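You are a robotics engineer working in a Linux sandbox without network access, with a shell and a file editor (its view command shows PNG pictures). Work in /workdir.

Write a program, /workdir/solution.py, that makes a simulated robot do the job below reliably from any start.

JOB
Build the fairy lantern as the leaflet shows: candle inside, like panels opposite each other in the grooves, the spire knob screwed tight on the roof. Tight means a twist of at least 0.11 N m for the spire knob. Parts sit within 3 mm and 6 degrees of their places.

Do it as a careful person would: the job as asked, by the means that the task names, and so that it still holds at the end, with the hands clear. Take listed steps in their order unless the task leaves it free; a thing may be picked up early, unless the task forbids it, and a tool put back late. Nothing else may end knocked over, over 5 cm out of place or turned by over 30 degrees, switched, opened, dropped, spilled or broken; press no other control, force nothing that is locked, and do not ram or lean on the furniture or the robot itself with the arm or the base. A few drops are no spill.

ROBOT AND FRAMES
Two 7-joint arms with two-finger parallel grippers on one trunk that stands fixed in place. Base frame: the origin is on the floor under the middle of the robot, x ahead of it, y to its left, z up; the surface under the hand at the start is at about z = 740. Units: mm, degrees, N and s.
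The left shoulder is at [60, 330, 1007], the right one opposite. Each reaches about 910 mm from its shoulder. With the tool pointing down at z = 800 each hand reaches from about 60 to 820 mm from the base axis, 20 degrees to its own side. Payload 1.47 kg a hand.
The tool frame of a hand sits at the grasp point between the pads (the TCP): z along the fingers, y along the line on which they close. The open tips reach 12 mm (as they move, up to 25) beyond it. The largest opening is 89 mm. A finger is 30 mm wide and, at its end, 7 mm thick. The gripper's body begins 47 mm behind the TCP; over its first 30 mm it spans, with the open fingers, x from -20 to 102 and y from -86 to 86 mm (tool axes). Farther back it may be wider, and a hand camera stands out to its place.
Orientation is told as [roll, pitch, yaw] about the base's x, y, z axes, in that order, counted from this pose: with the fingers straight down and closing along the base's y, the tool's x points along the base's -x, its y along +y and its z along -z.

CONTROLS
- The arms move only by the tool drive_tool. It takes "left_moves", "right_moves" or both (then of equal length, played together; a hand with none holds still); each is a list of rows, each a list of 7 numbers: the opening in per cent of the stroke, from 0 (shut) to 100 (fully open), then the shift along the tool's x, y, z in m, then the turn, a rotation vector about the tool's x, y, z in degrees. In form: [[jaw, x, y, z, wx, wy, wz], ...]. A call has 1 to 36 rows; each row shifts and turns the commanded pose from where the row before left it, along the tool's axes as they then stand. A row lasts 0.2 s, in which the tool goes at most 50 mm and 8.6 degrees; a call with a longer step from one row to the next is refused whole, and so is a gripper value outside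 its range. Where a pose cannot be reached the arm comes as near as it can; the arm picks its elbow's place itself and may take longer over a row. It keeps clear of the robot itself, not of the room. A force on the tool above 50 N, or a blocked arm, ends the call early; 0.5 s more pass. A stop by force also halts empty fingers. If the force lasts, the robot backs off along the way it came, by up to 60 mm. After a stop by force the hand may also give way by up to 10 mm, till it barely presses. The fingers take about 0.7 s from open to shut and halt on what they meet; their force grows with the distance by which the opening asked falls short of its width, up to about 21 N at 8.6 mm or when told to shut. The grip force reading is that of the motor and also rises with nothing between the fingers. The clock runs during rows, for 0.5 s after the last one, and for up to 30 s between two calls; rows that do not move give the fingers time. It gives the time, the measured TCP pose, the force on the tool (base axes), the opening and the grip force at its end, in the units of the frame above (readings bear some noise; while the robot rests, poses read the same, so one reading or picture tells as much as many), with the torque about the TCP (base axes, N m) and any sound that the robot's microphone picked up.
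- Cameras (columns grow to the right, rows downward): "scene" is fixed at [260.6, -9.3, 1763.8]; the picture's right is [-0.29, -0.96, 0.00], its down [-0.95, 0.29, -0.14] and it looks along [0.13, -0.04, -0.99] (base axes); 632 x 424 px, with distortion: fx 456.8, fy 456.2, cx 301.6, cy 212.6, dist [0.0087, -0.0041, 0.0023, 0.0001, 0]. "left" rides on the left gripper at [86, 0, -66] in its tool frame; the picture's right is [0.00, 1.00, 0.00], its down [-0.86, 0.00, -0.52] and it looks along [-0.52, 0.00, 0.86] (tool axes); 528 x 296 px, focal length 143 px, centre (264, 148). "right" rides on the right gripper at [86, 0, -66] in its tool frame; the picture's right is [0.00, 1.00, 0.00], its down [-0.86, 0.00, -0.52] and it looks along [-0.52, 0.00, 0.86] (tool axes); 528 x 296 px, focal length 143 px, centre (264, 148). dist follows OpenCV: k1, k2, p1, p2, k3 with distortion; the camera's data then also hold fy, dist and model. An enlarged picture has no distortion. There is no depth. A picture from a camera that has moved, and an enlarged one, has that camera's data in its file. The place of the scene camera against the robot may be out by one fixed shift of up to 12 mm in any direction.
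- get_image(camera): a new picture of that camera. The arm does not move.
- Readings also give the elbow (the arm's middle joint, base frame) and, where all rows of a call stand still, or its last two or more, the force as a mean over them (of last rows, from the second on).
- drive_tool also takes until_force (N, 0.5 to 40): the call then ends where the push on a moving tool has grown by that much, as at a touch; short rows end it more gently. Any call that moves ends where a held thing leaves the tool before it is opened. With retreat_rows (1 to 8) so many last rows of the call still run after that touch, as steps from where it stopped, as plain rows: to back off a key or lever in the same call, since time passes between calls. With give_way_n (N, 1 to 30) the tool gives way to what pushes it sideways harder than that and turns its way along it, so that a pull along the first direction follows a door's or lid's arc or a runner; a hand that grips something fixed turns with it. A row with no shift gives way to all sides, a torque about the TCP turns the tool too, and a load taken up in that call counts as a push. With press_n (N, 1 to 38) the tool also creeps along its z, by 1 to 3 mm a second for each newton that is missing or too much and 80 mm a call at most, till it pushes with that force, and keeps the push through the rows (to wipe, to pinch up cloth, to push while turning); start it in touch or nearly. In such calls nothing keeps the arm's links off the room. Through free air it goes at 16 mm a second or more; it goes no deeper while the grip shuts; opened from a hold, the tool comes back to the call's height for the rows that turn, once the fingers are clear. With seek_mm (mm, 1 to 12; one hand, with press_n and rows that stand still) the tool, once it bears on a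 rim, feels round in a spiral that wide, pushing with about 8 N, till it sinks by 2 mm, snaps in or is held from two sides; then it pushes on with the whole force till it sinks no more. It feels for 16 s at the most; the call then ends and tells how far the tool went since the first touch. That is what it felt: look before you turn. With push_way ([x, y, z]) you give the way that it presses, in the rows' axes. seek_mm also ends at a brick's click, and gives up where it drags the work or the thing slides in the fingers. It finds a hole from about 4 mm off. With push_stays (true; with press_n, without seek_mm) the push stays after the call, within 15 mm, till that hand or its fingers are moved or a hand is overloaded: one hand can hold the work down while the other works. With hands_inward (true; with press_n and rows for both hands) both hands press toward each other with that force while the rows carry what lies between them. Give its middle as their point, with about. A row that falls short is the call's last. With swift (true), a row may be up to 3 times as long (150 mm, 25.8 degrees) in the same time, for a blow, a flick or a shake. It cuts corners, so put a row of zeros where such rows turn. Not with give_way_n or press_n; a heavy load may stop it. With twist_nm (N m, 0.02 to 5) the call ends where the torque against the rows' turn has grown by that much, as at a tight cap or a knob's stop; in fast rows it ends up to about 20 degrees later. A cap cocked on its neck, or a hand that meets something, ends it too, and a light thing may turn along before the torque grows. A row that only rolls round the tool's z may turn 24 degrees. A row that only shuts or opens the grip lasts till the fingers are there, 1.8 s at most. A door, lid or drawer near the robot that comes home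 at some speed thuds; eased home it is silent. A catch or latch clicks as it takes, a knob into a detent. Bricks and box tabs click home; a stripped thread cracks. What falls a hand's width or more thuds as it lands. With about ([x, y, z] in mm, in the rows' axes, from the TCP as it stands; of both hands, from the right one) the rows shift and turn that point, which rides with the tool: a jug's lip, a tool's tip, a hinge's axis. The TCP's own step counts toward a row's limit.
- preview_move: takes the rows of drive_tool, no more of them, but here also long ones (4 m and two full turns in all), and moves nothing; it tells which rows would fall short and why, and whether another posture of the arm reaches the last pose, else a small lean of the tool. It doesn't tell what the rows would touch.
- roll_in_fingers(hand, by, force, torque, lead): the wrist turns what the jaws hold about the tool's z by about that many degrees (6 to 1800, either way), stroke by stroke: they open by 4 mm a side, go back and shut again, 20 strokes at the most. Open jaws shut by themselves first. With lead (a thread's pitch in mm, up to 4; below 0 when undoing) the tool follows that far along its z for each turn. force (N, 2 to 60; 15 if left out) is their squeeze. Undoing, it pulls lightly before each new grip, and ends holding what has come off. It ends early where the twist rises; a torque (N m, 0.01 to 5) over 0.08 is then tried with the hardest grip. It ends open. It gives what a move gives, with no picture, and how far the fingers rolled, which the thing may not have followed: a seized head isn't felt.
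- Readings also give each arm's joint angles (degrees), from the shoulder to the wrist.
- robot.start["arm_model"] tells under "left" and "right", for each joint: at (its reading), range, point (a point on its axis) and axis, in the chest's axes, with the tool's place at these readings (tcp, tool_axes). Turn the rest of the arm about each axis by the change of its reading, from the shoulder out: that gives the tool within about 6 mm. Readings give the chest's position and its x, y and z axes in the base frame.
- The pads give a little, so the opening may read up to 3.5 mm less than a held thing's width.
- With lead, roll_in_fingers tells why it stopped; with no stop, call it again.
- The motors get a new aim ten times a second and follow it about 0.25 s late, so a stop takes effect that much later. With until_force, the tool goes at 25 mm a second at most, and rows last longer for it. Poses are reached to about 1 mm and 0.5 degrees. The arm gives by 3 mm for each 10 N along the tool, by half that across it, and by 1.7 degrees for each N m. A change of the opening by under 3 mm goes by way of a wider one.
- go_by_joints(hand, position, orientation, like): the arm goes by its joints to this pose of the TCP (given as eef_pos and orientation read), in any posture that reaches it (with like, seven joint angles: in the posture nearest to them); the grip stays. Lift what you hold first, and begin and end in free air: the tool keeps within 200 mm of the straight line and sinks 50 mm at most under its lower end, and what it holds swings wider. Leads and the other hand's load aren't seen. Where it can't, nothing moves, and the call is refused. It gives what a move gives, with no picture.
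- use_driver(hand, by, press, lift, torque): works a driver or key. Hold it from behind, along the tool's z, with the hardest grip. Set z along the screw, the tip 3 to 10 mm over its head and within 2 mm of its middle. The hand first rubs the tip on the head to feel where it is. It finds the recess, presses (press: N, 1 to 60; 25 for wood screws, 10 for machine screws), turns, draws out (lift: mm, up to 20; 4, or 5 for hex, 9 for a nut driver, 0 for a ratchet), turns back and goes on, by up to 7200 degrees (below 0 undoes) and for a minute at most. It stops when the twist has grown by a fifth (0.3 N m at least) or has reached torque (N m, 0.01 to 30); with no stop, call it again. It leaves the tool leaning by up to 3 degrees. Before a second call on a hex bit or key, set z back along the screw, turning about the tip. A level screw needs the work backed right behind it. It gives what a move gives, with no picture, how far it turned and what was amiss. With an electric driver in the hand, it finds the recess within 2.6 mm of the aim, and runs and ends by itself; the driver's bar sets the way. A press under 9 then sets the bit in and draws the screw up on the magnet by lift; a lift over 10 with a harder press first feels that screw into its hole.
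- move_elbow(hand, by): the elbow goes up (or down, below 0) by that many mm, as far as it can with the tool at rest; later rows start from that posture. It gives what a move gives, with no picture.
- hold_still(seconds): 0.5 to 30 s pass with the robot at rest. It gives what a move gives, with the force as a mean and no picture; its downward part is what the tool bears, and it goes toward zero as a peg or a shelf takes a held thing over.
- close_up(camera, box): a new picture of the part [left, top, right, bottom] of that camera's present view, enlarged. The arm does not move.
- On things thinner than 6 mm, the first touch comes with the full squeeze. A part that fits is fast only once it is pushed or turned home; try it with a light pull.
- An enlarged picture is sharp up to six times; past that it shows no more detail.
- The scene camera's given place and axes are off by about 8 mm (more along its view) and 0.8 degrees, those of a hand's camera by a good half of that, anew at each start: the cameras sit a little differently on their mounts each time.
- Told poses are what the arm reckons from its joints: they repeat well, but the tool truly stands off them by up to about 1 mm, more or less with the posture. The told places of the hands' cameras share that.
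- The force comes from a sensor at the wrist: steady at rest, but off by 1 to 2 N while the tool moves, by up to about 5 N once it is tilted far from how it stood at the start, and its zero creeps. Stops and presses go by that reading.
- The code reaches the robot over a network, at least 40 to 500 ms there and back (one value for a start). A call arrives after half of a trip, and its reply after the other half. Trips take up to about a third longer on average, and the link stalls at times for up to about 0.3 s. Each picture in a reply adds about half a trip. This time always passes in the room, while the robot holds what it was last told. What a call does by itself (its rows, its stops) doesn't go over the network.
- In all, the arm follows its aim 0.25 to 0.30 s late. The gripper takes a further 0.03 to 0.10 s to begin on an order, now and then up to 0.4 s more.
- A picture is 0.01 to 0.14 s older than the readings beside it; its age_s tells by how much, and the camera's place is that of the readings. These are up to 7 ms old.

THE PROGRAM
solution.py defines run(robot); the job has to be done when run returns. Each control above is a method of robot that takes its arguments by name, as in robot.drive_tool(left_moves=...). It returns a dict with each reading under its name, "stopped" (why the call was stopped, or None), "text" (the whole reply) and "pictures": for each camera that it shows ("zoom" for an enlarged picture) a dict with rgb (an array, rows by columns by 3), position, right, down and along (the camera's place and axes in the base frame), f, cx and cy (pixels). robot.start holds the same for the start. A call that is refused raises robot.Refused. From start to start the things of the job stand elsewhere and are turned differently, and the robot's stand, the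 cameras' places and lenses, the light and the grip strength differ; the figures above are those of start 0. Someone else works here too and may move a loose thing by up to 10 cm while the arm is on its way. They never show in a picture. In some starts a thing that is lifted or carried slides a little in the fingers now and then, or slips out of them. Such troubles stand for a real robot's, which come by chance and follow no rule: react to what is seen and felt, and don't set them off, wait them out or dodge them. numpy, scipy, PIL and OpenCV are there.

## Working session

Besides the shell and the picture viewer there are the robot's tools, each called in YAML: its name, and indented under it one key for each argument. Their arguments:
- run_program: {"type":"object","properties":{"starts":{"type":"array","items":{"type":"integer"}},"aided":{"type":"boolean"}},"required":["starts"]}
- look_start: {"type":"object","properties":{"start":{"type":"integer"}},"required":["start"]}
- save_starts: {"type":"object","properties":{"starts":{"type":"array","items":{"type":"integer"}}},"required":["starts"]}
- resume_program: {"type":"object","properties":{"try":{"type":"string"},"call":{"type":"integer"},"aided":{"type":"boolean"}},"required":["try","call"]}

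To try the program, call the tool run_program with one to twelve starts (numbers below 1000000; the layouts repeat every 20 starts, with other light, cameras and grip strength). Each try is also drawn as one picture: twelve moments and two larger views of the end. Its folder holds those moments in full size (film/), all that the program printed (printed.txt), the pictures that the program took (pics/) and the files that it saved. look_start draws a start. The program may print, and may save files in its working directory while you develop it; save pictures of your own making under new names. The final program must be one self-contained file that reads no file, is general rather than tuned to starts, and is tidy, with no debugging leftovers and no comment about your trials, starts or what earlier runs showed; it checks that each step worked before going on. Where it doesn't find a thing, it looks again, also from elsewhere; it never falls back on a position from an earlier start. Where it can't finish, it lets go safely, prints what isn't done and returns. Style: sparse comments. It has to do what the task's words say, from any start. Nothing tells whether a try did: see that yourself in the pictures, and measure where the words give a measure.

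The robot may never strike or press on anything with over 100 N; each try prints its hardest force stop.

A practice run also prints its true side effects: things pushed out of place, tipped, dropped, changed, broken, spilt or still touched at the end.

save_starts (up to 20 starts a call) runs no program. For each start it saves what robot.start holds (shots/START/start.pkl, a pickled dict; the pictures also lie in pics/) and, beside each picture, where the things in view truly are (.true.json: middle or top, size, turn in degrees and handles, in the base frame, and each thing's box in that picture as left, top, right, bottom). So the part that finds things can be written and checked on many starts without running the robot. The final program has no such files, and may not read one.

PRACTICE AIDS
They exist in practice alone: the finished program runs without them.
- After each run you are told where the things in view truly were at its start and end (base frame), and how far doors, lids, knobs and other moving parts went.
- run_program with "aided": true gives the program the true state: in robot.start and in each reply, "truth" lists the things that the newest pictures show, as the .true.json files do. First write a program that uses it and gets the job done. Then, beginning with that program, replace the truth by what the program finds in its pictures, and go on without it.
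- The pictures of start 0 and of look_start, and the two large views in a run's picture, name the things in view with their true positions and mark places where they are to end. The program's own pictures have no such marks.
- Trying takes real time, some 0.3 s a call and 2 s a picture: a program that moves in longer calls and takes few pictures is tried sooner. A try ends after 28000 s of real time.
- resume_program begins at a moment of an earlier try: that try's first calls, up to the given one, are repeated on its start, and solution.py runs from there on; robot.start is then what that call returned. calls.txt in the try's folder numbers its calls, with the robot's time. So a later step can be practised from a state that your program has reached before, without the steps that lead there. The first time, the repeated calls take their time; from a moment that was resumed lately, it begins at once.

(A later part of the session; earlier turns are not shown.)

```bash
cd /workdir; cat dev/src/f_job.py; cat dev/src/z_debug.py
```

```text
# ---------------------------------------------------------------- the job

# The places on the base, in the leaflet's order.
STEPS = {
    CANDLE: [pose(Z * (BASE.height - RECESS_DEPTH))],
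    POST: [pose((*q * POST_PITCH / 2, BASE.height - TENON)) for q in QUADRANTS],
    MOON: [pose((side * POST_PITCH / 2, 0, BASE.height)) for side in (1, -1)],
    STAR: [pose((0, side * POST_PITCH / 2, BASE.height), rot(Z * 90)) for side in (1, -1)],
    ROOF: [pose(Z * POST.height)],
    KNOB: [pose(Z * (POST.height + ROOF_TOP))],
}

# A part is gripped at `height` on its axis, `depth` beyond the TCP; it meets its place `entry` mm above it.
Handling = collections.namedtuple("Handling", "height depth width entry")
HANDLING = {
    CANDLE: Handling(22, 14, 37, RECESS_DEPTH),
    POST: Handling(88, 10, 18, TENON),
    MOON: Handling(84, 10, 3.2, 110),
    STAR: Handling(84, 10, 3.2, 110),
    ROOF: Handling(50, 16, 30, TENON),
    KNOB: Handling(7.5, 19, 27, 8),
}
STANDOFF = pose(-Z * 70)
THREAD, LEAD, TIGHT = 6.0, 1.0, 0.165

Plan = collections.namedtuple("Plan", "cost arm part grasp place")


def turns(kind):
    return [pose(R=rot(Z * angle)) for angle in range(0, 360, kind.symmetry or 30)]


def grasp_of(kind, pitch):
    """The tool's pose in the part's frame."""
    R = tool_axes(90 if kind.symmetry else 0, pitch)
    return pose(Z * HANDLING[kind].height - HANDLING[kind].depth * R[:, 2], R)


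def squared(part):
    """A part's pose; that of a round one is turned so that its y axis is level."""
    if part.kind.symmetry:
        return part.pose
    axis = part.pose[:3, 2] if lean(part.pose) > 8 else Z
    return pose(part.middle - axis * part.kind.middle[2], rot_between(Z, axis) @ rot(Z * heading(axis)))


def misplacement(kind, T, place):
    """How far a pose is from a place, in mm at its middle and in degrees."""
    between = inv(place) @ T
    yaw = wrap(heading(between[:3, 0]), kind.symmetry) if kind.symmetry else 0.0
    return norm(carry(between, kind.middle) - kind.middle), np.hypot(lean(between), yaw)


class Job(Bench):

    def vacant(self, kind):
        return [place for place in STEPS[kind] if not any(part.place is place for part in self.parts)]

    def loose(self, kind):
        return [part for part in self.parts if part.kind is kind and part.place is None]

    # ------------------------------------------------------------ planning

    def pick_cost(self, arm, part, T):
        opening = HANDLING[part.kind].width + 20
        cost = self.cost(arm, T, opening, part) + 40 * abs(T[2, 1])
        return cost + (cost < 1000 and 0.3 * self.cost(arm, T @ STANDOFF, opening, part))

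    def put_cost(self, arm, part, T):
        handling = HANDLING[part.kind]
        above = shifted(T, Z * (handling.entry + 12))
        return (self.cost(arm, above, handling.width + 20, part)
                + 0.3 * self.cost(arm, shifted(T, Z * 12) @ STANDOFF, handling.width + 20, part))

    def plan(self, parts, places):
        """The easiest way to fill the hardest of the places."""
        kind, best = parts[0].kind, [Plan(1000, None, None, None, None)] * len(places)
        for pitch in (0, 15, -15, 30, -30, 50, -50, 70):
            penalty = abs(pitch) / 3 + 15 * (kind is KNOB and pitch != 0)
            if all(plan.cost < penalty + 3 for plan in best):
                break
            grasps = [turn @ grasp_of(kind, pitch) for turn in turns(kind)]
            for arm in self.arms:
                picks = [(self.pick_cost(arm, part, squared(part) @ grasp), part, grasp)
                         for part in parts for grasp in grasps]
                cost, part, grasp = min(picks, key=lambda pick: pick[0])
                for k, place in enumerate(places if cost < 1000 else ()):
                    put = min(self.put_cost(arm, part, self.base.pose @ place @ other) for other in grasps)
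                    if cost + put + penalty + arm.parked < best[k].cost:
                        best[k] = Plan(cost + put + penalty + arm.parked, arm, part, grasp, place)
        hardest = max(best, key=lambda plan: plan.cost)
        if hardest.arm is None:
            raise Trouble(f"no hand can take a {kind.name} to its place")
        return hardest

    # ------------------------------------------------------------ picking

    def fetch(self, kind):
        """Picks up a loose part; returns the plan that was followed."""
        if not self.loose(kind):
            self.take_stock(self.survey())
        if not self.loose(kind):
            raise Trouble(f"a {kind.name} is nowhere to be seen")
        plan = self.plan(self.loose(kind), self.vacant(kind))
        views = self.examine(plan.arm, plan.part)
        plan = self.plan([plan.part], [plan.place])
        self.pick(plan.arm, plan.part, plan.grasp, views)
        return plan

    def pick(self, arm, part, grasp, views):
        kind, width = part.kind, HANDLING[part.kind].width
        part.pose, arm.jaw = squared(part), width + 20
        self.travel(arm, part.pose @ grasp @ STANDOFF)
        fit = Fit(kind, part.pose, views + [arm.look(part.corners)], [2, 2, 2, 2, 2, 2 if kind.symmetry else 1e-3],
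                  others=self.others(part), sunk=RACK_DEPTH.get(kind, 0), spread=1.5)
        if fit.scores[-1] < GLIMPSED:
            raise Lost(part, "is not where it was")
        part.pose = fit.pose
        goal = part.pose @ grasp
        if arm.move(goal, step=10, until_force=6) or arm.settle(goal):
            arm.move(arm.aim @ STANDOFF, step=15)
            raise Lost(part, "was in the fingers' way")
        arm.grip(0)
        if not width - 2.2 < arm.opening < width + 2:
            self.let_go(arm, arm.opening)
            raise Lost(part, "was not gripped well")
        error = inv(arm.tool) @ goal
        arm.load, arm.hold = part, pose(error[:3, 3] * (1, 0, 1), rot(rotvec(error) * Y)) @ inv(grasp)
        arm.move(shifted(arm.aim, 30 * (part.pose[:3, 2] if lean(part.pose) < 8 else Z)), step=8)
        self.check_grip(arm)

    def let_go(self, arm, width):
        self.others()
        arm.load = None
        arm.grip(min(STROKE, width + 20))
        arm.move(arm.aim @ STANDOFF, step=15)

    # ------------------------------------------------------------ putting

    def track_base(self, views):
        built = [part for part in self.parts if part.place is not None]
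        options = dict(others=self.others(self.base, *built), riders=[(part.kind, part.place) for part in built])
        guess, freedom = at_height(self.base.pose, self.board_z), [3, 3, 0.5, 0.01, 0.01, 3]
        fit = Fit(BASE, guess, views, freedom, spread=1.5, **options)
        if fit.score < 0.55:
            fit = max(fit, best_fit(BASE, [guess], views, freedom, **options), key=lambda fit: fit.score)
        if fit.score < 0.4:
            raise Lost(self.base, "is not where it was")
        self.base.pose = fit.pose

    def track_load(self, arm, view):
        """Sees whether the part has slid in the fingers."""
        part = arm.load
        options = dict(frame=arm.tool @ pose(Z * HANDLING[part.kind].depth), others=self.others(part))
        held = Fit(part.kind, part.pose, [view], [0.4, 0.2, 0.4, 0.2, 0.4, 0.2], spread=1.0, **options)
        slid = best_fit(part.kind, [part.pose], [view], [5, 0.2, 8, 0.2, 8, 0.2], **options)
        arm.hold = inv(arm.tool) @ (slid if slid.score > held.score + 0.08 else held).pose

    def put(self, arm, place):
        """Lowers the held part into its place and keeps hold of it."""
        part, entry = arm.load, HANDLING[arm.load.kind].entry
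        if part.kind is KNOB:
            yaw = self.stroke_start(arm) - yaw_and_tip(self.base.pose @ place @ inv(arm.hold))[0]
            turned = place @ pose(R=rot(Z * yaw))
        else:
            turned = min((place @ turn for turn in turns(part.kind)),
                         key=lambda T: self.put_cost(arm, part, self.base.pose @ T @ inv(arm.hold)))

        def goal(height):
            return shifted(self.base.pose @ turned @ inv(arm.hold), Z * height)

        seat = THREAD if part.kind is KNOB else 0.0
        self.travel(arm, goal(entry + 12))
        for _ in range(3):
            self.others()
            view = arm.look(np.vstack([part.corners, self.base.corners]))
            self.track_load(arm, view)
            self.track_base([view])
            arm.settle(goal(entry + 4), arm.hold[:3, 3])
            for _ in range(3):
                before = arm.tool[2, 3]
                arm.move(at_height(arm.aim, goal(seat - 4)[2, 3]), step=5, until_force=6)
                self.check_grip(arm)
                if arm.tool[2, 3] < goal(seat + 2.5)[2, 3]:
                    return
                if arm.tool[2, 3] > before - 1 or arm.tool[2, 3] < goal(entry - 25)[2, 3]:
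                    break
            arm.move(at_height(arm.aim, goal(entry + 12)[2, 3]), step=10, rest=3)
        raise Trouble(f"a {part.kind.name} does not go into its place")

    def inspect(self, arm, part, place):
        """Counts a part as built in only once it is seen in its place."""
        part.pose = self.base.pose @ place
        views = self.look_round(arm, part, self.base.corners)
        self.track_base(views)
        freedom = [3, 3, 5, 4, 4, 4 if part.kind.symmetry else 1e-3]
        sunk = max(0.0, BASE.height - place[2, 3])
        fit = best_fit(part.kind, [self.base.pose @ place], views, freedom, others=self.others(part), sunk=sunk)
        if fit.score < FOUND:
            raise Lost(part, "is not in its place")
        part.pose = fit.pose
        distance, angle = misplacement(part.kind, fit.pose, self.base.pose @ place)
        if distance > 2.8 or angle > 5.5:
            raise Trouble(f"a {part.kind.name} sits {distance:.1f} mm and {angle:.1f} degrees off")
        part.place = place

    def stand_up(self, arm):
        """Sets the held part down on a free spot of the board."""
        part = arm.load
        spots = [self.base.pose @ pose((x, y, 0)) @ turn @ inv(arm.hold)
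                 for x in (-80, 0, 80) for y in (-150, -230) for turn in turns(part.kind)]
        goal = min(spots, key=lambda T: self.put_cost(arm, part, T))
        self.travel(arm, shifted(goal, Z * 20))
        arm.move(shifted(goal, -Z * 6), step=5, until_force=4)
        self.let_go(arm, arm.opening)

    # ------------------------------------------------------------ screwing

    def stroke_start(self, arm):
        return arm.linkage.bearing(self.base.pose) + 150 + 180 * arm.outward

    def screw(self, arm):
        """Turns the knob down, stroke by stroke, until it is tight."""
        knob, grasp = arm.load, inv(arm.hold)
        seat = (self.base.pose @ STEPS[KNOB][0])[:3, 3]
        height, axis = (arm.tool @ arm.hold)[2, 3] - 0.3, seat[:2]

        def at(yaw, z):
            T = pose((*axis, z)) @ grasp
            return twisted(T, np.r_[0, 0, 0, Z * (yaw - yaw_and_tip(T)[0])], np.r_[axis, 0])

        start = self.stroke_start(arm)
        for _ in range(12):
            zero, lower = arm.moment[2], max(height - LEAD * 300 / 360, seat[2] - 1)
            path = [at(start - turn, height + (lower - height) * turn / 300) for turn in range(0, 301, 20)]
            if arm.move(*path, twist_nm=0.05):
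                for _ in range(15):
                    arm.drive([arm.row()] * 2)
                    if arm.moment[2] - zero > TIGHT:
                        arm.move(arm.aim @ pose(R=rot(-Z * 6)))
                        self.let_go(arm, arm.opening)
                        return
                    if not 20 < (start - yaw_and_tip(arm.aim)[0] + 30) % 360 < 340:
                        break
                    arm.move(arm.aim @ pose(R=rot(Z * 4)))
            self.check_grip(arm)
            height, grasp = lower, grasp_of(KNOB, 0)
            arm.grip(HANDLING[KNOB].width + 14)
            arm.move(at(start, height))
            arm.settle(at(start, height))
            arm.grip(0)
        self.let_go(arm, arm.opening)
        raise Lost(knob, "does not get tight")

    # ------------------------------------------------------------ the whole

    def step(self, kind):
        if not any(arm.load for arm in self.arms):
            self.current = self.fetch(kind)
        _, arm, part, _, place = self.current
        if kind is KNOB and angle_between(arm.hold[:3, 2], -Z) > 6:
            self.stand_up(arm)
            return
        self.put(arm, place)
        if kind is KNOB:
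            self.screw(arm)
        else:
            self.let_go(arm, arm.opening)
        self.inspect(arm, part, place)

    def build(self):
        self.explore()
        for kind in STEPS:
            setbacks, missing = 0, None
            while self.vacant(kind):
                try:
                    if missing:
                        part, missing = missing, None
                        self.find_again(part)
                    self.step(kind)
                except Trouble as trouble:
                    setbacks += 1
                    if setbacks > 5:
                        raise
                    print(f"Trying again: {trouble}.")
                    missing = trouble.part if isinstance(trouble, Lost) else None

    def finish(self):
        for arm in self.arms:
            if arm.load:
                self.stand_up(arm)
            if not arm.parked:
                self.park(arm)


def run(robot):
    job = Job(robot)
    try:
        job.build()
        print("The lantern is built.")
    except Trouble as trouble:
        undone = ", ".join(kind.name for kind in STEPS if job.vacant(kind))
        print(f"Stopped, as {trouble}. Not done: {undone}.")
    job.finish()


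# ================================================================ DEBUG TAIL
import pickle, time, traceback, sys
np.set_printoptions(precision=1, suppress=True, linewidth=200)
LOG = []; DATA = []; STATE = dict(t=0, calls=0, truth=[], tag='', job=None)
def log(*a):
    LOG.append(f"[{STATE['calls']:3d} {STATE['t']:5.0f}] " + ' '.join(str(x) for x in a))
class Spy:
    def __init__(s, r): s._r = r; s.start = r.start; s.Refused = r.Refused
    def __getattr__(s, name):
        f = getattr(s._r, name)
        def g(**k):
            STATE['calls'] += 1
            try: r = f(**k)
            except s._r.Refused as e:
                log('REFUSED', name, str(e)[:300]); raise
            STATE['t'] = r.get('t', STATE['t'])
            if r.get('truth') is not None and r.get('pictures'): STATE['truth'] = r['truth']
            if r.get('stopped') and 'as much as was asked' not in r['stopped']: log('STOP', name, r['stopped'][:200])
            snd = [l for l in r['text'].split('\n') if 'sound' in l.lower() or 'heard' in l.lower()]
            if snd: log('SOUND', snd)
            return r
        return g
_vi = View.__init__
def _init(s, arm, pic):
    _vi(s, arm, pic); s.idx = len(DATA); s.truth = STATE['truth']
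    j = STATE['job']; j.others()
    DATA.append(dict(side=arm.side, tool=arm.tool, pic={k: pic[k] for k in ('f', 'cx', 'cy')} | dict(png=cv2.imencode('.png', pic['rgb'])[1]), opening=arm.opening, tag=STATE['tag'],
                     mount=arm.mount.copy(), balance=arm.balance.copy(), truth=STATE['truth'], hold=arm.hold if arm.load else None,
                     parts=[(p.kind.name, p.pose.copy(), p.place is not None, p is arm.load) for p in j.parts]))
View.__init__ = _init
def vs_truth(kind, T):
    c = carry(T, kind.middle); best = None
    for t in STATE['truth'] or []:
        if kind.name.split()[0] in t['name'] and 'centre' in t:
            d = c - t['centre']
            if best is None or norm(d) < norm(best[0]): best = (d, t)
    return '' if best is None else f"| est-true {best[0]} tilt {best[1]['tilt']} yaw {best[1]['yaw']}"
def desc(kind, T): return f"{carry(T, kind.middle)} lean {lean(T):.1f} yaw {heading(T[:3, 0]):.1f} {vs_truth(kind, T)}"
def tooldesc(a): return f"{a.side} tcp {a.tool[:3, 3]} yaw {yaw_and_tip(a.tool)[0]:.0f} tip {yaw_and_tip(a.tool)[1][:2]} w {a.opening} F {a.force} Mz {a.moment[2]} J {a.joints.round().astype(int)}"
def wrap_method(cls, name, after=None, tag=False):
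    f = getattr(cls, name)
    def g(s, *a, **k):
        old = STATE['tag']
        if tag: STATE['tag'] = name
        c0 = time.process_time()
        try: r = f(s, *a, **k)
        except Trouble as e:
            if not getattr(e, 'logged', 0): log('TROUBLE in', name, ':', e); e.logged = 1
            raise
        finally: STATE['tag'] = old
        if after:
            m = after(s, r, *a, **k)
            if m: log(name, m, f'cpu {time.process_time() - c0:.1f}' if time.process_time() - c0 > 3 else '')
        return r
    setattr(cls, name, g)
def fitlog(f, kind, views):
    log('   fit', kind.name, 'views', [v.idx for v in views], 'sc', f'{f.score:.2f}', np.round(f.scores * 100).astype(int), f'seen {f.seen:.0f} moved', f.moved, desc(kind, f.pose))
DEPTH = [0]
_fi = Fit.__init__
def _finit(s, kind, guess, views, *a, **k):
    _fi(s, kind, guess, views, *a, **k)
    if not DEPTH[0]: fitlog(s, kind, views)
Fit.__init__ = _finit
_bf = best_fit
def best_fit(kind, guesses, views, *a, **k):
    DEPTH[0] += 1
    try: f = _bf(kind, guesses, views, *a, **k)
    finally: DEPTH[0] -= 1
    if len(views) < 4 and STATE['tag'] != 'take_stock': fitlog(f, kind, views)
    return f
wrap_method(Job, 'plan', lambda s, p, *a: f"{p.part.kind.name} cost {p.cost:.1f} {p.arm.side} at {p.part.middle} pitch {angle_between(p.grasp[:3, 2], -Z):.0f} -> {p.place[:3, 3]}")
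wrap_method(Job, 'take_stock', lambda s, r, *a: ''.join(f"\n      {p.kind.name} {p.middle} lean {lean(p.pose):.0f}" for p in s.parts), True)
wrap_method(Job, 'calibrate', lambda s, r, arm, *a: f"{arm.side} {(inv(MOUNT) @ arm.mount)[:3, 3]} {rotvec(inv(MOUNT) @ arm.mount)} bal {arm.balance.round(2).tolist()}", True)
wrap_method(Job, 'pick', lambda s, r, arm, *a: tooldesc(arm), True)
wrap_method(Job, 'put', lambda s, r, arm, place: f"dz {(arm.tool @ arm.hold)[2, 3] - (s.base.pose @ place)[2, 3]:.1f} " + tooldesc(arm), True)
wrap_method(Job, 'inspect', lambda s, r, arm, part, place: 'ok', True)
wrap_method(Job, 'find_again', lambda s, r, part: desc(part.kind, part.pose), True)
for n in ('examine', 'survey', 'screw', 'stand_up', 'cross'): wrap_method(Job, n, None, n != 'cross')
wrap_method(Arm, 'settle', lambda s, r, goal, point=np.zeros(3): f"err {s.error(goal, point)} cmd {carry(s.aim, point) - carry(goal, point)}")
_off = Arm.off
def _o(s, goal):
    r = _off(s, goal)
    if r > 8: log('MISSED', goal[:3, 3], f'yaw {yaw_and_tip(goal)[0]:.0f}', tooldesc(s))
    return r
Arm.off = _o
_dr = Arm.drive
def _drive(s, rows, **o):
    r = _dr(s, rows, **o)
    if (o and STATE['tag'] != 'pick') or STATE['tag'] == 'screw' or (o and r): log('   drive', len(rows), o, 'STOPPED' if r else '', tooldesc(s))
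    return r
Arm.drive = _drive
_ji = Job.__init__
def _jinit(s, robot): STATE['job'] = s; _ji(s, robot)
Job.__init__ = _jinit
_run = run
def run(robot):
    try: _run(Spy(robot))
    except Exception:
        log(traceback.format_exc()); print(traceback.format_exc()[-700:])
    print(f"t {STATE['t']:.0f} calls {STATE['calls']} cpu {time.process_time():.0f}")
    open('log.txt', 'w').write('\n'.join(LOG) + '\n')
    pickle.dump(DATA, open('views.pkl', 'wb'))
```

```bash
cd /workdir; cat dev/off2.py; echo ------; cat dev/summ.py; echo -----; cat dev/lg.sh; echo ----; cat dev/slips.py; echo ----; cat dev/build.py; ls runs; ls runs/011* | head -30; nproc; free -g
```

```text
"""offline helpers for job runs"""
import pickle,sys,time,json,glob
for f in ('a_head','b_shapes','c_vision','d_arm','e_bench','f_job'):
    exec(compile(open(f'/workdir/dev/src/{f}.py').read(),f,'exec'))
np.set_printoptions(precision=1,suppress=True,linewidth=170)
BYNAME={k.name:k for k in (BASE,POST,MOON,STAR,CANDLE,KNOB,ROOF)}
class FA: pass
def views(run):
    V=[]
    for i,v in enumerate(pickle.load(open(f'/workdir/runs/{run}/views.pkl','rb'))):
        a=FA(); a.side=v['side']; a.tool=v['tool']; a.opening=v['opening']; a.mount=v['mount']; a.balance=v['balance']; a.hold=v['hold']
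        pic=dict(v['pic']); pic['rgb']=cv2.imdecode(pic['png'],1)
        w=View(a,pic); w.tag=v['tag']; w.raw=pic['rgb']; w.truth=v['truth'] or []; w.idx=i
        w.parts=[(BYNAME[n],T,placed,held) for n,T,placed,held in v['parts']]; V.append(w)
    return V
def truth_of(view,kind,near):
    c=[t for t in view.truth if kind.name.split()[0] in t['name'] and 'centre' in t]
    return min(c,key=lambda t:norm(np.array(t['centre'])-near)) if c else None
def overlay(view,items,s=2,crop=True,others=(),sunk=0):
    im=cv2.resize(view.raw,None,fx=s,fy=s,interpolation=cv2.INTER_CUBIC); P=[]
    for kind,T in items:
        e=Edges(kind,T,view,0.6,[o for o in others if o[1] is not T],sunk); sure,_=e.match(np.zeros(len(e.point)))
        for p,o,q in zip((view.project(e.point)+.5)*s-.5,e.outer,sure):
            c=((0,255,255) if o else (60,120,255)) if q>.5 else ((255,0,0) if o else (255,0,255))
            cv2.circle(im,(int(round(p[0]*16)),int(round(p[1]*16))),10,c,-1,cv2.LINE_AA,4); P.append(p)
    if crop and P:
        P=np.array(P); a=np.maximum(P.min(0)-25,0).astype(int); b=(P.max(0)+25).astype(int); im=im[a[1]:b[1],a[0]:b[0]]
    return im
def sheet(ims,out='/tmp/m1.png',width=1600):
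    rows=[[]];x=0
    for i in ims:
        if x+i.shape[1]>width and rows[-1]: rows.append([]);x=0
        rows[-1].append(i);x+=i.shape[1]+2
    H=sum(max(i.shape[0] for i in r)+2 for r in rows); W=max(sum(i.shape[1]+2 for i in r) for r in rows)
    M=np.zeros((H,W,3),np.uint8);y=0
    for r in rows:
        x=0
        for i in r: M[y:y+i.shape[0],x:x+i.shape[1]]=i; x+=i.shape[1]+2
        y+=max(i.shape[0] for i in r)+2
    cv2.imwrite(out,M[...,::-1])
class FakeRobot:
    def __init__(s,n=0): s.start=pickle.load(open(f'/workdir/shots/{n}/start.pkl','rb'))
------
import sys,re,glob
for d in sys.argv[1:]:
  for run in sorted(glob.glob(f'/workdir/runs/{d}*')):
    L=open(run+'/log.txt').read().split('\n'); print('==',run.split('/')[-1]); line=''
    for l in L:
        t=l[12:] if l.startswith('[') else l
        if re.match(r'(TROUBLE|STOP|REFUSED|SOUND|MISSED|Traceback|find_again|NOTE)',t) or 'Error' in l: 
            if line: print('  ',line); line=''
            print('  ',l[:230])
        elif t.startswith('plan'):
            m=re.match(r'plan (.*) cost (\S+) (\w+) at .* pitch (\d+)',t); plan=f"{m[1].split()[0]}/{m[3][0]}{'/p'+m[4] if m[4]!='0' else ''}/c{float(m[2]):.0f}"; n=0
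        elif 'until_force' in t and t.strip().startswith('drive'): n+=1
        elif t.startswith('put'): line+=f" {plan} x{n} dz{t.split()[2]};"
    print('  ',line, L[-2][:12])
-----
# usage: lg.sh run from to
awk -v a=$2 -v b=$3 '{n=substr($0,2,3)+0} /^\[/ && n>=a && n<=b' /workdir/runs/$1/log.txt | sed -e 's/  */ /g; s/\[ /[/g; s/ \]/]/g; s/ J \[.*//; s/ Mz [-0-9.]*//; s/views //; s/est-true/e/; s/{.until_force.: /{/; s/seen [0-9]* //; s/ panel//; s/\. / /g; s/\.\]/]/g' | cut -c1-${4:-170}
----
exec(open('/workdir/dev/off2.py').read())
import os
for run in sorted(glob.glob(f'/workdir/runs/{sys.argv[1]}*')):
    D=pickle.load(open(run+'/views.pkl','rb')); out=[]; bias={}
    for i,v in enumerate(D):
        T=[t for t in v['truth'] or [] if 'centre' in t]
        if v['tag']=='put' and D[i-1]['tag']=='pick':
            n,P=[(n,P) for n,P,p,h in v['parts'] if h][0]; k=BYNAME[n]; c=carry(P,k.middle)
            ts=[t for t in T if n.split()[0] in t['name']]
            t=min(ts,key=lambda t:norm(c-t['centre']))
            d=(np.array(t['centre'])-c)@v['tool'][:3,:3]
            out.append(f"{i}{n[:4]}({d[0]:.0f},{d[1]:.0f},{d[2]:.0f})t{t['tilt']}")
    print(os.path.basename(run)[-3:],*out)
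----
import sys
parts=sys.argv[1:]
src=''.join(open(f'/workdir/dev/src/{p}.py').read() for p in parts)
open('/workdir/solution.py','w').write(src)
compile(src,'solution.py','exec'); print(len(src.splitlines()),'lines')
002_start0
003_start0
004_start0
005_start0
006_start0
007_start0
008_start6
008_start8
009_start21
009_start25
009_start26
009_start31
009_start35
009_start36
010_start0
011_start100
011_start101
011_start105
011_start106
011_start108
011_start112
011_start115
011_start116
012_start108
runs/011_start100:
calls.txt
film
film.png
log.txt
pics
printed.txt
solution.py
views.pkl

runs/011_start101:
calls.txt
film
film.png
log.txt
pics
printed.txt
solution.py
views.pkl

runs/011_start105:
calls.txt
film
film.png
log.txt
pics
printed.txt
solution.py
views.pkl

2
               total        used        free      shared  buff/cache   available
Mem:               3           0           3           0           0           3
Swap:              0           0           0
```

View /workdir/start0/pics/000_scene.png

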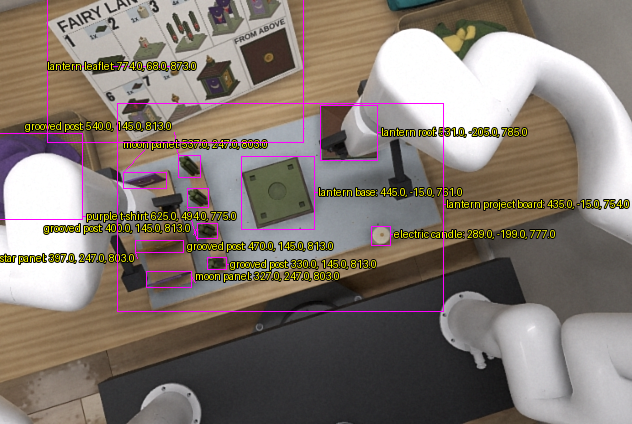

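```bash
cd /workdir; python3 dev/summ.py 011 | cut -c1-260; python3 dev/slips.py 011
```

```text
== 011_start100
    candle/l/c10 x1 dz0.1; post/l/c-1 x1 dz-0.3; post/l/c-2 x4 dz-2.4; post/l/c-1 x4 dz-0.1; post/l/c-1 x2 dz-0.3; moon/l/c2 x1 dz0.1; moon/l/p30/c15 x1 dz-0.2; star/l/c2 x1 dz0.0; star/l/c3 x1 dz-0.6; roof/r/c2 x1 dz-0.9; spire/r/c18 x1 dz6.4;
   [367   628] STOP drive_tool stopped in row 2 (right hand): the torque grew by the amount asked; the commanded pose is now the measured one
   [458   833] STOP drive_tool stopped in row 10 (right hand): the torque grew by the amount asked; the commanded pose is now the measured one
    [474   852] 
== 011_start101
    candle/l/c5 x1 dz-0.8; post/l/c-0 x1 dz0.1; post/l/c-0 x1 dz0.1; post/l/c1 x3 dz0.2; post/l/c-1 x1 dz-0.3; moon/l/c2 x1 dz-0.1; moon/l/c2 x1 dz-0.5; star/l/c2 x1 dz-0.2; star/l/c1 x1 dz-0.9;
   [304   519] TROUBLE in inspect : a star panel sits 4.2 mm and 1.3 degrees off
    star/l/c14 x1 dz0.1;
   [334   571] TROUBLE in inspect : a star panel sits 2.9 mm and 1.1 degrees off
    star/l/c14 x1 dz-0.4;
   [363   619] TROUBLE in inspect : a star panel sits 3.2 mm and 0.9 degrees off
    star/l/c15 x1 dz0.1;
   [387   662] TROUBLE in inspect : a star panel sits 3.4 mm and 0.9 degrees off
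    star/l/c14 x1 dz0.7;
   [410   705] TROUBLE in inspect : a star panel sits 3.4 mm and 1.1 degrees off
    star/l/c16 x1 dz-0.1; roof/r/c8 x3 dz5.5;
   [478   824] TROUBLE in inspect : a base is not where it was
   [503   867] TROUBLE in find_again : a base is nowhere to be seen
   [510   881] TROUBLE in examine : a roof is not where it was
   [530   914] TROUBLE in find_again : a roof is nowhere to be seen
          candle
== 011_start105
    candle/r/c6 x1 dz-1.3; post/r/c1 x1 dz-1.0; post/l/c-3 x2 dz-0.3; post/l/c-1 x2 dz0.3; post/l/c-2 x2 dz-0.2; moon/l/c2 x1 dz-0.2;
   [228   416] TROUBLE in inspect : a moon panel sits 3.3 mm and 1.3 degrees off
   [271   483] TROUBLE in put : a moon panel does not go into its place
   [293   512] TROUBLE in put : a moon panel does not go into its place
   [321   548] TROUBLE in put : a moon panel does not go into its place
   [345   579] TROUBLE in put : a moon panel does not go into its place
   [371   612] TROUBLE in put : a moon panel does not go into its place
    [373   618] 
== 011_start106
   [ 56   107] TROUBLE in plan : no hand can take a candle to its place
   [ 56   107] TROUBLE in plan : no hand can take a candle to its place
   [ 56   107] TROUBLE in plan : no hand can take a candle to its place
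   [ 56   107] TROUBLE in plan : no hand can take a candle to its place
   [ 56   107] TROUBLE in plan : no hand can take a candle to its place
   [ 56   107] TROUBLE in plan : no hand can take a candle to its place
    [ 56   107] 
== 011_start108
    candle/l/c11 x1 dz-0.9; post/l/c-1 x3 dz1.2;
   [167   306] TROUBLE in put : a post does not go into its place
    post/l/c1 x8 dz-3.3; post/l/c-1 x2 dz-0.0; post/l/c3 x1 dz0.8; moon/l/c2 x1 dz-0.1;
   [264   487] MISSED [366.  260.2 961.9] yaw 135 right tcp [ 369.7  224.9 1088.9] yaw 137 tip [0.1 0.1] w 88.7 F [0.2 0.  0. ] Mz 0.0 J [ 58  51  15  21 -12 109 106]
    moon/r/c16 x1 dz-0.0; star/l/c2 x1 dz-0.4;
   [357   673] TROUBLE in put : a star panel does not go into its place
   [375   715] TROUBLE in put : a star panel does not go into its place
   [396   761] TROUBLE in put : a star panel does not go into its place
   [411   792] TROUBLE in put : a base is not where it was
   [418   819] SOUND ['heard: thud']
   [431   842] TROUBLE in find_again : a base is nowhere to be seen
    star/l/c5 x12 dz-6.2;
   [446   877] TROUBLE in inspect : a star panel is not in its place
    [446   877] 
== 011_start112
   [101   188] TROUBLE in put : a candle does not go into its place
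   [118   210] TROUBLE in put : a candle does not go into its place
   [139   236] TROUBLE in put : a candle does not go into its place
   [165   267] TROUBLE in put : a candle does not go into its place
   [188   295] TROUBLE in put : a candle does not go into its place
   [216   328] TROUBLE in put : a candle does not go into its place
    [219   341] 
== 011_start115
    candle/r/c13 x1 dz0.1; post/l/c0 x2 dz0.9; post/l/c-1 x1 dz-0.2; post/l/c1 x3 dz-0.2; post/l/c-1 x3 dz0.1;
   [245   418] TROUBLE in put : a moon panel does not go into its place
   [270   463] TROUBLE in put : a moon panel does not go into its place
   [291   505] TROUBLE in put : a moon panel does not go into its place
   [312   546] TROUBLE in put : a moon panel does not go into its place
   [337   591] TROUBLE in put : a moon panel does not go into its place
   [349   615] TROUBLE in put : a base is not where it was
    [351   625] 
== 011_start116
   [ 40    88] MISSED [ 544.7 -115.2  991.1] yaw 2 left tcp [ 541.7  -84.2 1089.7] yaw 10 tip [-0.1 -0.2] w 88.8 F [ 0.  -0.2 -0.1] Mz 0.0 J [  33   50   32   24  -26  108 -123]
    candle/l/p70/c45 x1 dz1.1; post/r/c0 x1 dz0.1; post/r/c-1 x1 dz1.0; post/r/c1 x1 dz0.8;
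   [186   411] MISSED [ 502.1 -157.9  881.3] yaw -180 right tcp [637.9  45.1 973.2] yaw 91 tip [ 0.  -0.2] w 18.4 F [0.3 0.  0.2] Mz -0.01 J [ 39  62 -32  22  28  98 117]
    post/r/c-1 x3 dz0.3; moon/l/p15/c7 x1 dz0.2; moon/l/c2 x1 dz-0.0;
   [268   584] MISSED [576.4  96.3 958.5] yaw 105 right tcp [ 571.9   45.2 1090.1] yaw 111 tip [ 0.3 -0.1] w 88.8 F [ 0.2 -0.2  0.2] Mz 0.0 J [ 36  53   0  16   0 111 106]
    star/r/c3 x1 dz0.3; star/l/c2 x1 dz0.2; roof/r/c2 x1 dz0.7;
   [362   787] MISSED [ 395.4 -225.2  928.1] yaw -135 left tcp [ 397.1 -205.9 1094. ] yaw -136 tip [-0.4  0.1] w 88.8 F [0.  0.  0.3] Mz 0.0 J [ 51  52  37  20 -30 111 108]
   [372   813] MISSED [ 313.  -265.9  825.8] yaw -172 left tcp [ 313.  -265.8  957.7] yaw -172 tip [  4.7 -33.9] w 46.8 F [ 0.1 -0.4 -0.1] Mz 0.04 J [ 80  33  -3  79 -35  69  98]
   [373   814] MISSED [ 313.  -265.9  825.8] yaw -172 left tcp [ 312.9 -266.   958.2] yaw -172 tip [  4.6 -33.9] w 47.2 F [ 0.2 -0.2 -0.1] Mz 0.02 J [ 80  33  -3  79 -35  69  98]
   [373   814] TROUBLE in cross : the left arm does not reach its goal
   [382   840] MISSED [ 313.1 -265.4  825.9] yaw -173 left tcp [ 313.  -265.9  958.9] yaw -173 tip [  4.2 -33.7] w 47.2 F [-0.1  0.1  0.4] Mz -0.01 J [ 80  33  -3  79 -35  69  98]
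   [383   841] MISSED [ 313.1 -265.4  825.9] yaw -173 left tcp [ 312.8 -265.6  957. ] yaw -173 tip [  4.3 -33.7] w 47.2 F [ 0.1 -0.1 -0.1] Mz 0.01 J [ 80  33  -3  79 -35  68  98]
   [383   841] TROUBLE in cross : the left arm does not reach its goal
   [392   868] MISSED [ 313.  -266.   826.1] yaw -172 left tcp [ 313.3 -266.2  958.7] yaw -172 tip [  4.8 -33.8] w 46.8 F [-0.1 -0.3 -0.2] Mz 0.03 J [ 78  34   0  78 -36  70  99]
   [393   869] MISSED [ 313.  -266.   826.1] yaw -172 left tcp [ 313.2 -266.4  959.3] yaw -172 tip [  4.8 -33.8] w 46.8 F [-0.1 -0.3  0.1] Mz 0.02 J [ 78  33   0  78 -36  70  99]
   [393   869] TROUBLE in cross : the left arm does not reach its goal
   [402   895] MISSED [ 313.  -266.4  825.8] yaw -172 left tcp [ 313.1 -266.2  959.8] yaw -172 tip [  4.7 -33.9] w 47.6 F [ 0.3 -0.3 -0.2] Mz 0.03 J [ 80  33  -3  78 -35  70  98]
   [403   897] MISSED [ 313.  -266.4  825.8] yaw -172 left tcp [ 313.1 -266.1  958.9] yaw -172 tip [  4.7 -33.8] w 47.6 F [ 0.1 -0.3  0.3] Mz 0.03 J [ 80  33  -3  78 -35  70  98]
   [403   897] TROUBLE in cross : the left arm does not reach its goal
   [412   923] MISSED [ 313.2 -266.1  825.9] yaw -172 left tcp [ 313.1 -266.1  958. ] yaw -172 tip [  4.8 -34. ] w 47.2 F [ 0.2 -0.1  0.1] Mz 0.02 J [ 78  33   0  78 -36  70  99]
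   [413   924] MISSED [ 313.2 -266.1  825.9] yaw -172 left tcp [ 313.1 -266.1  958.1] yaw -172 tip [  4.7 -34. ] w 47.2 F [ 0.3 -0.2  0.2] Mz 0.02 J [ 78  33   0  78 -36  70  99]
   [413   924] TROUBLE in cross : the left arm does not reach its goal
   [422   951] MISSED [ 313.1 -265.7  826. ] yaw -172 left tcp [ 313.4 -265.9  957.9] yaw -172 tip [  4.5 -33.8] w 46.8 F [ 0.  -0.4  0.2] Mz 0.03 J [ 80  33  -2  79 -35  69  98]
   [423   952] MISSED [ 313.1 -265.7  826. ] yaw -172 left tcp [ 313.4 -265.9  958.3] yaw -172 tip [  4.4 -33.8] w 46.8 F [ 0.2 -0.4  0.2] Mz 0.04 J [ 80  33  -2  79 -35  69  98]
   [423   952] TROUBLE in cross : the left arm does not reach its goal
    [423   952] 
100 21cand(-0,-0,-0)t1 27post(0,1,0)t1 33post(-0,-1,-0)t0 40post(1,-0,-0)t0 47post(0,-1,-1)t0 53moon(-0,0,0)t0 59moon(0,-0,-0)t0 65star(1,-0,0)t0 71star(0,-0,-0)t0 77roof(-1,0,-1)t0 83spir(0,-0,0)t0
101 21cand(1,-0,-3)t0 27post(1,-0,-1)t0 33post(-0,1,-1)t1 39post(-1,0,-1)t0 46post(-2,-1,-2)t0 52moon(0,0,-1)t0 58moon(-1,0,-2)t0 64star(0,-0,-2)t0 70star(-1,1,-2)t0 76star(0,1,-0)t0 82star(0,0,-1)t0 88star(-2,1,-2)t0 94star(-2,0,-1)t0 100star(-2,0,-1)t0 106roof(-0,-1,0)t0
105 21cand(1,-0,-2)t0 27post(-0,1,-1)t0 33post(0,-1,-0)t0 39post(1,-2,0)t0 45post(1,0,1)t1 51moon(-0,1,1)t0 57moon(-0,1,1)t0
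106
108 21cand(-0,-1,-2)t0 27post(-0,-1,0)t0 34post(1,-1,2)t0 43post(1,0,-1)t0 49post(0,0,-1)t0 55moon(-0,-0,-0)t0 61moon(1,-0,-0)t0 67star(-0,-1,-0)t0 73star(-0,0,4)t0
112 21cand(1,-0,0)t0
115 21cand(-1,-0,2)t1 27post(-0,-0,-1)t0 33post(-1,-0,-2)t0 39post(-0,0,-1)t0 46post(1,0,-1)t0 53moon(-0,1,3)t1
116 21cand(0,-0,0)t1 27post(0,0,3)t0 33post(-0,0,0)t0 39post(-1,0,0)t0 45post(0,-0,-0)t0 52moon(-0,-1,-1)t0 58moon(-1,-0,-1)t0 64star(-0,-0,-0)t0 70star(-0,0,-1)t0 76roof(0,-1,-0)t0
```

```bash
cd /workdir; sh dev/lg.sh 011_start100 60 200 190
```

```text
[60 120] fit candle [18, 19] sc 0.84 [86 87] moved [0.2 0.2 2.4 0.9 0.2 0] [288.9 -198.7 777.3] lean 0.2 yaw -0.0 | e [-0.1 0.3 0.3] tilt 0 yaw -52.0
[60 120] plan candle cost 9.9 left at [288.9 -198.7 777.3] pitch 0 -> [0 0 14] 
[63 126] fit candle [18, 19, 20] sc 0.85 [86 87 85] moved [0.1 -0 -0 -0.1 0.2 -0] [289 -198.7 777.2] lean 0.2 yaw -0.0 | e [-0 0.3 0.2] tilt 0 yaw -52.0
[69 135] settle err [-0.6 0.6 0.1] cmd [-0.3 -0.4 0.1] 
[71 138] pick left tcp [289.3 -198.9 817.4] yaw -120 tip [-0.1 -0.2] w 36.7 F [-0.3 0.1 -0.7]
[73 144] fit candle [21] sc 0.58 [62] moved [0.1 0 0.1 0 -0 -0] [445 -15.5 808.8] lean 0.3 yaw -120.4 | e [0 -0.5 -0.2] tilt 1 yaw -173.0
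[73 144] fit candle [21] sc 0.61 [65] moved [-0.6 0 1.2 0 0.5 -0] [444.7 -14.9 807.7] lean 0.7 yaw -120.4 | e [-0.3 0.1 -1.3] tilt 1 yaw -173.0
[73 144] fit base [21] sc 0.87 [89] moved [0.4 -0.1 -0.2 -0 0 -0.1] [445.2 -15.2 760.6] lean 0.0 yaw -0.3 | e [0.2 -0.2 -0.4] tilt 0 yaw -90.0
[78 150] settle err [0.1 1 -0.6] cmd [-0.7 0 0.7] 
[79 151] drive 3 {6} STOPPED left tcp [444.4 -15.2 800.9] yaw 120 tip [-0.1 -0.4] w 36.7 F [-0.3 0.2 0.2]
[79 151] put dz 0.1 left tcp [444.4 -15.2 800.9] yaw 120 tip [-0.1 -0.4] w 36.7 F [-0.3 0.2 0.2]
[85 160] fit base [22, 23] sc 0.88 [89 89] moved [-0.2 0.4 -0.2 -0 -0 0.1] [445 -14.8 760.6] lean 0.0 yaw -0.3 | e [0 0.2 -0.4] tilt 0 yaw -90.0
[85 160] fit candle [22, 23] sc 0.85 [88 88] moved [-0.6 -0.2 -0.5 0.2 0.1 -0] [444.4 -15 790.6] lean 0.2 yaw -0.3 | e [0.4 0 -0.4] tilt 0 yaw -173.0
[85 160] inspect ok 
[85 160] plan post cost -0.4 left at [540.3 144.3 813.4] pitch 0 -> [42.5 -42.5 10] 
[89 166] fit post [24, 25] sc 0.87 [89 88] moved [-0.2 0.6 -0.6 0.2 0.2 -0.6] [540.1 145 812.8] lean 0.1 yaw -0.1 | e [0.1 -0 -0.2] tilt 0 yaw -90.0
[89 166] plan post cost -0.6 left at [540.1 145 812.8] pitch 0 -> [42.5 -42.5 10] 
[91 170] fit post [24, 25, 26] sc 0.87 [89 88 88] moved [-0.1 0.1 -0.1 -0 -0 -0.3] [540 145 812.7] lean 0.1 yaw -0.4 | e [-0 0 -0.3] tilt 0 yaw -90.0
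[96 178] settle err [0.2 0.2 0.1] cmd [-1.1 0.6 1] 
[98 181] pick left tcp [540.3 144.7 880.3] yaw 90 tip [0.1 0.2] w 18.4 F [-0.3 0.2 -0.6]
[100 188] fit post [27] sc 0.70 [77] moved [0 -0 0.1 0 -0 -0] [487.2 -57.1 841] lean 0.4 yaw 179.3 | e [-0.8 -0.1 -0] tilt 1 yaw 90.0
[100 188] fit post [27] sc 0.70 [76] moved [0.2 -0 0.1 0 -0.1 -0] [487.2 -56.9 840.9] lean 0.4 yaw 179.3 | e [-0.8 0.1 -0.1] tilt 1 yaw 90.0
[100 188] fit base [27] sc 0.88 [89] moved [-0.1 0.2 -0 -0 -0 -0] [445 -14.6 760.7] lean 0.0 yaw -0.3 | e [-0 0.4 -0.3] tilt 0 yaw -90.0
[102 191] settle err [-0.1 0.3 0.3] cmd [0.5 -0.6 1.1] 
[103 193] drive 4 {6} STOPPED left tcp [488.1 -57.6 858.5] yaw -91 tip [0.1 0.4] w 18.4 F [-0.3 0.1 -0.1]
[103 193] put dz -0.3 left tcp [488.1 -57.6 858.5] yaw -91 tip [0.1 0.4] w 18.4 F [-0.3 0.1 -0.1]
[110 204] fit base [28, 29] sc 0.87 [87 87] moved [-0.3 -0.4 0 0 -0 -0] [444.7 -14.9 760.8] lean 0.0 yaw -0.3 | e [-0.3 0.1 -0.2] tilt 0 yaw -90.0
[110 204] fit post [28, 29] sc 0.77 [77 79] moved [0.1 -0.2 0.2 -0.1 0.2 -0.2] [487.1 -57.9 821] lean 0.2 yaw -0.5 | e [-0.9 0.1 -0] tilt 0 yaw 90.0
[110 204] inspect ok 
[110 204] plan post cost -1.4 left at [470.3 144.6 813.4] pitch 0 -> [-42.5 -42.5 10] 
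[114 212] fit post [30, 31] sc 0.86 [89 87] moved [-0.2 0.2 0.1 0.2 0.3 0.4] [470.1 144.8 813.5] lean 0.1 yaw -0.1 | e [0.1 -0.2 0.5] tilt 0 yaw -90.0
[114 212] plan post cost -1.6 left at [470.1 144.8 813.5] pitch 0 -> [-42.5 -42.5 10] 
[116 216] fit post [30, 31, 32] sc 0.87 [88 88 88] moved [-0.2 0.1 -0.3 0 -0.1 -0.4] [470 144.9 813.2] lean 0.1 yaw -0.5 | e [-0 -0.1 0.2] tilt 0 yaw -90.0
[122 226] settle err [0.4 0.2 -0.2] cmd [-0.8 -0.5 0.2] 
[124 228] pick left tcp [469.8 144.3 881.7] yaw 89 tip [0.4 -0] w 18.4 F [-0.4 0.1 -0.5]
[126 234] fit post [33] sc 0.68 [74] moved [0 -0 0.1 0 0 -0] [402.4 -56.7 841.7] lean 0.2 yaw 89.4 | e [0.4 -0.7 -0.3] tilt 0 yaw 0.0
[126 234] fit post [33] sc 0.70 [76] moved [0.4 -0 2.9 0 -1.1 -0] [402.2 -56.7 839] lean 1.0 yaw 89.4 | e [0.2 -0.7 -3] tilt 0 yaw 0.0
[126 234] fit base [33] sc 0.85 [86] moved [0.6 -0.7 -0.1 0 0 0] [445.3 -15.7 760.7] lean 0.0 yaw -0.3 | e [0.3 -0.7 -0.3] tilt 0 yaw -90.0
[131 240] settle err [-0.1 0.5 -0] cmd [-0.6 -1 0.3] 
[132 241] drive 4 {6} STOPPED left tcp [403 -58.8 869.4] yaw 179 tip [0.1 0.2] w 18.1 F [-0.7 0.4 -0.2]
[133 242] drive 3 {6} STOPPED left tcp [402.4 -59 868.9] yaw 179 tip [0.1 0.2] w 18.1 F [-0.5 0.8 0.1]
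[135 244] fit post [34] sc 0.61 [67] moved [0 -0 0 0 0 -0] [402.2 -58.4 843.2] lean 0.2 yaw 89.5 | e [0.2 -0.4 1.2] tilt 0 yaw 0.0
[135 244] fit post [34] sc 0.71 [78] moved [0.5 -0 3.9 0 -1.3 -0] [401.9 -58.4 839.4] lean 1.3 yaw 89.5 | e [-0.1 -0.4 -2.6] tilt 0 yaw 0.0
[135 244] fit base [34] sc 0.85 [86] moved [-0.2 0.1 0 0 0 0.1] [445.1 -15.6 760.8] lean 0.0 yaw -0.2 | e [0.1 -0.6 -0.2] tilt 0 yaw -90.0
[140 250] settle err [0.1 0.4 0.2] cmd [0 -0.1 -0.6] 
[141 251] drive 4 {6} STOPPED left tcp [401.3 -57.9 868.3] yaw -180 tip [0.1 -0.8] w 18.1 F [-0.3 0.2 -0.4]
[142 252] drive 2 {6} left tcp [402 -58.5 860.6] yaw -180 tip [0 -0.9] w 18.1 F [-0.5 0.5 0.6]
[142 252] put dz -2.4 left tcp [402 -58.5 860.6] yaw -180 tip [0 -0.9] w 18.1 F [-0.5 0.5 0.6]
[148 260] fit base [35, 36] sc 0.82 [83 83] moved [-0.4 0.5 0.1 0 0 -0.1] [444.7 -15.1 760.9] lean 0.0 yaw -0.2 | e [-0.3 -0.1 -0.1] tilt 0 yaw -90.0
[148 260] fit post [35, 36] sc 0.80 [82 82] moved [-0.2 -0.6 -0.2 -0 0.1 0.1] [401.8 -58.1 820.7] lean 0.1 yaw -0.2 | e [-0.2 -0.1 -0.3] tilt 0 yaw 0.0
[148 260] inspect ok 
[148 260] plan post cost -1.2 left at [400.5 145.1 813.3] pitch 0 -> [-42.5 42.5 10] 
[153 270] fit post [37, 38] sc 0.85 [87 86] moved [-0.4 0.1 -0.3 0 0.2 0.1] [400.1 145.1 813.1] lean 0.1 yaw -0.3 | e [0.1 0.1 0.1] tilt 0 yaw -90.0
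[153 270] plan post cost -1.2 left at [400.1 145.1 813.1] pitch 0 -> [-42.5 42.5 10] 
[156 274] fit post [37, 38, 39] sc 0.86 [87 85 89] moved [-0 -0 -0.3 -0 -0.1 0] [400 145.1 812.8] lean 0.1 yaw -0.3 | e [0 0.1 -0.2] tilt 0 yaw -90.0
[158 280] settle err [-0.2 -0.2 -0.7] cmd [0 0 0] 
[160 282] pick left tcp [399.5 145.8 880.9] yaw 90 tip [0.3 0.2] w 18.4 F [-0.1 0.1 0]
[162 286] fit post [40] sc 0.73 [80] moved [0 0 0 -0 0 0] [401.7 27.7 842.7] lean 0.2 yaw -0.3 | e [-0.3 0.7 -0.3] tilt 0 yaw -90.0
[162 286] fit post [40] sc 0.73 [80] moved [0.1 0 0.1 -0 0 0] [401.7 27.6 842.7] lean 0.2 yaw -0.3 | e [-0.3 0.6 -0.3] tilt 0 yaw -90.0
[162 286] fit base [40] sc 0.85 [86] moved [-0.7 -0.3 -0.1 0 0 0.1] [444 -15.4 760.7] lean 0.0 yaw -0.1 | e [-1 -0.4 -0.3] tilt 0 yaw -90.0
[167 292] settle err [0.2 0.8 -0.8] cmd [0.3 -0.5 0.5] 
[168 294] drive 4 {6} STOPPED left tcp [401.9 26.8 868.7] yaw 90 tip [0.2 -0] w 18.4 F [-0.4 0.4 0.2]
[169 295] drive 3 {6} STOPPED left tcp [402.1 26.9 867.6] yaw 90 tip [0.1 -0] w 18.4 F [-0.3 0.1 -0.3]
[170 296] drive 3 {6} STOPPED left tcp [402 26.9 867] yaw 90 tip [0.1 -0] w 18.1 F [-0.2 0.1 -0.3]
[172 298] fit post [41] sc 0.70 [77] moved [-0 0 0.1 -0 -0.1 0] [401.4 27.2 843.4] lean 0.3 yaw -0.3 | e [-0.6 0.2 -0.6] tilt 1 yaw -90.0
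[172 298] fit post [41] sc 0.73 [80] moved [-0 0 0.2 -0 -0.8 0] [401.4 27.6 843.2] lean 1.1 yaw -0.3 | e [-0.6 0.6 -0.8] tilt 1 yaw -90.0
[172 298] fit base [41] sc 0.85 [86] moved [0.1 -0.1 -0.1 0 -0 -0] [444.1 -15.5 760.7] lean 0.0 yaw -0.2 | e [-0.9 -0.5 -0.3] tilt 0 yaw -90.0
[177 304] settle err [0.3 0.6 -0.1] cmd [0.1 -0.1 -0.2] 
[178 306] drive 4 {6} STOPPED left tcp [402.1 27.5 859.3] yaw 90 tip [-0.2 0.3] w 18.1 F [-0.2 0.1 0.5]
[178 306] put dz -0.1 left tcp [402.1 27.5 859.3] yaw 90 tip [-0.2 0.3] w 18.1 F [-0.2 0.1 0.5]
[184 314] fit base [42, 43] sc 0.81 [80 82] moved [0.5 0.2 0.1 0 0 0] [444.6 -15.3 760.9] lean 0.0 yaw -0.2 | e [-0.4 -0.3 -0.1] tilt 0 yaw -90.0
[184 314] fit post [42, 43] sc 0.78 [79 81] moved [-0.5 0.9 0.1 -0.1 0.1 0.1] [401.8 28.2 820.9] lean 0.1 yaw -0.1 | e [-0.2 0.2 -0.1] tilt 0 yaw -90.0
[184 314] inspect ok 
[184 314] plan post cost -1.1 left at [330.5 145.5 813] pitch 0 -> [42.5 42.5 10] 
[188 320] fit post [44, 45] sc 0.86 [88 89] moved [-0.4 -0.4 -0.1 -0.1 0.1 1.1] [330.1 145.2 812.8] lean 0.1 yaw 0.0 | e [0.1 0.2 -0.2] tilt 0 yaw -90.0
[188 320] plan post cost -1.2 left at [330.1 145.2 812.8] pitch 0 -> [42.5 42.5 10] 
[190 323] fit post [44, 45, 46] sc 0.87 [88 89 88] moved [-0.1 0.1 -0.2 -0 -0 -0.3] [330 145.2 812.7] lean 0.1 yaw -0.3 | e [-0 0.2 -0.3] tilt 0 yaw -90.0
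[196 332] settle err [-0 0.5 -0] cmd [0.1 0.4 0.2] 
[198 335] pick left tcp [329.1 145.4 880.4] yaw 90 tip [0.2 -0.1] w 18.1 F [-0.3 -0.1 -0.4]
[200 340] fit post [47] sc 0.72 [79] moved [0 0 0 0 0 -0] [486.1 27.1 843] lean 0.1 yaw -0.2 | e [-0.9 0.1 -1] tilt 0 yaw -90.0
[200 340] fit post [47] sc 0.72 [79] moved [0.2 0 -0 0 0.1 -0] [486.1 26.9 843] lean 0.1 yaw -0.2 | e [-0.9 -0.1 -1] tilt 0 yaw -90.0
[200 340] fit base [47] sc 0.83 [85] moved [-0.1 0.3 0.1 0 -0 -0] [444.5 -15.1 760.9] lean 0.0 yaw -0.2 | e [-0.5 -0.1 -0.1] tilt 0 yaw -90.0
```

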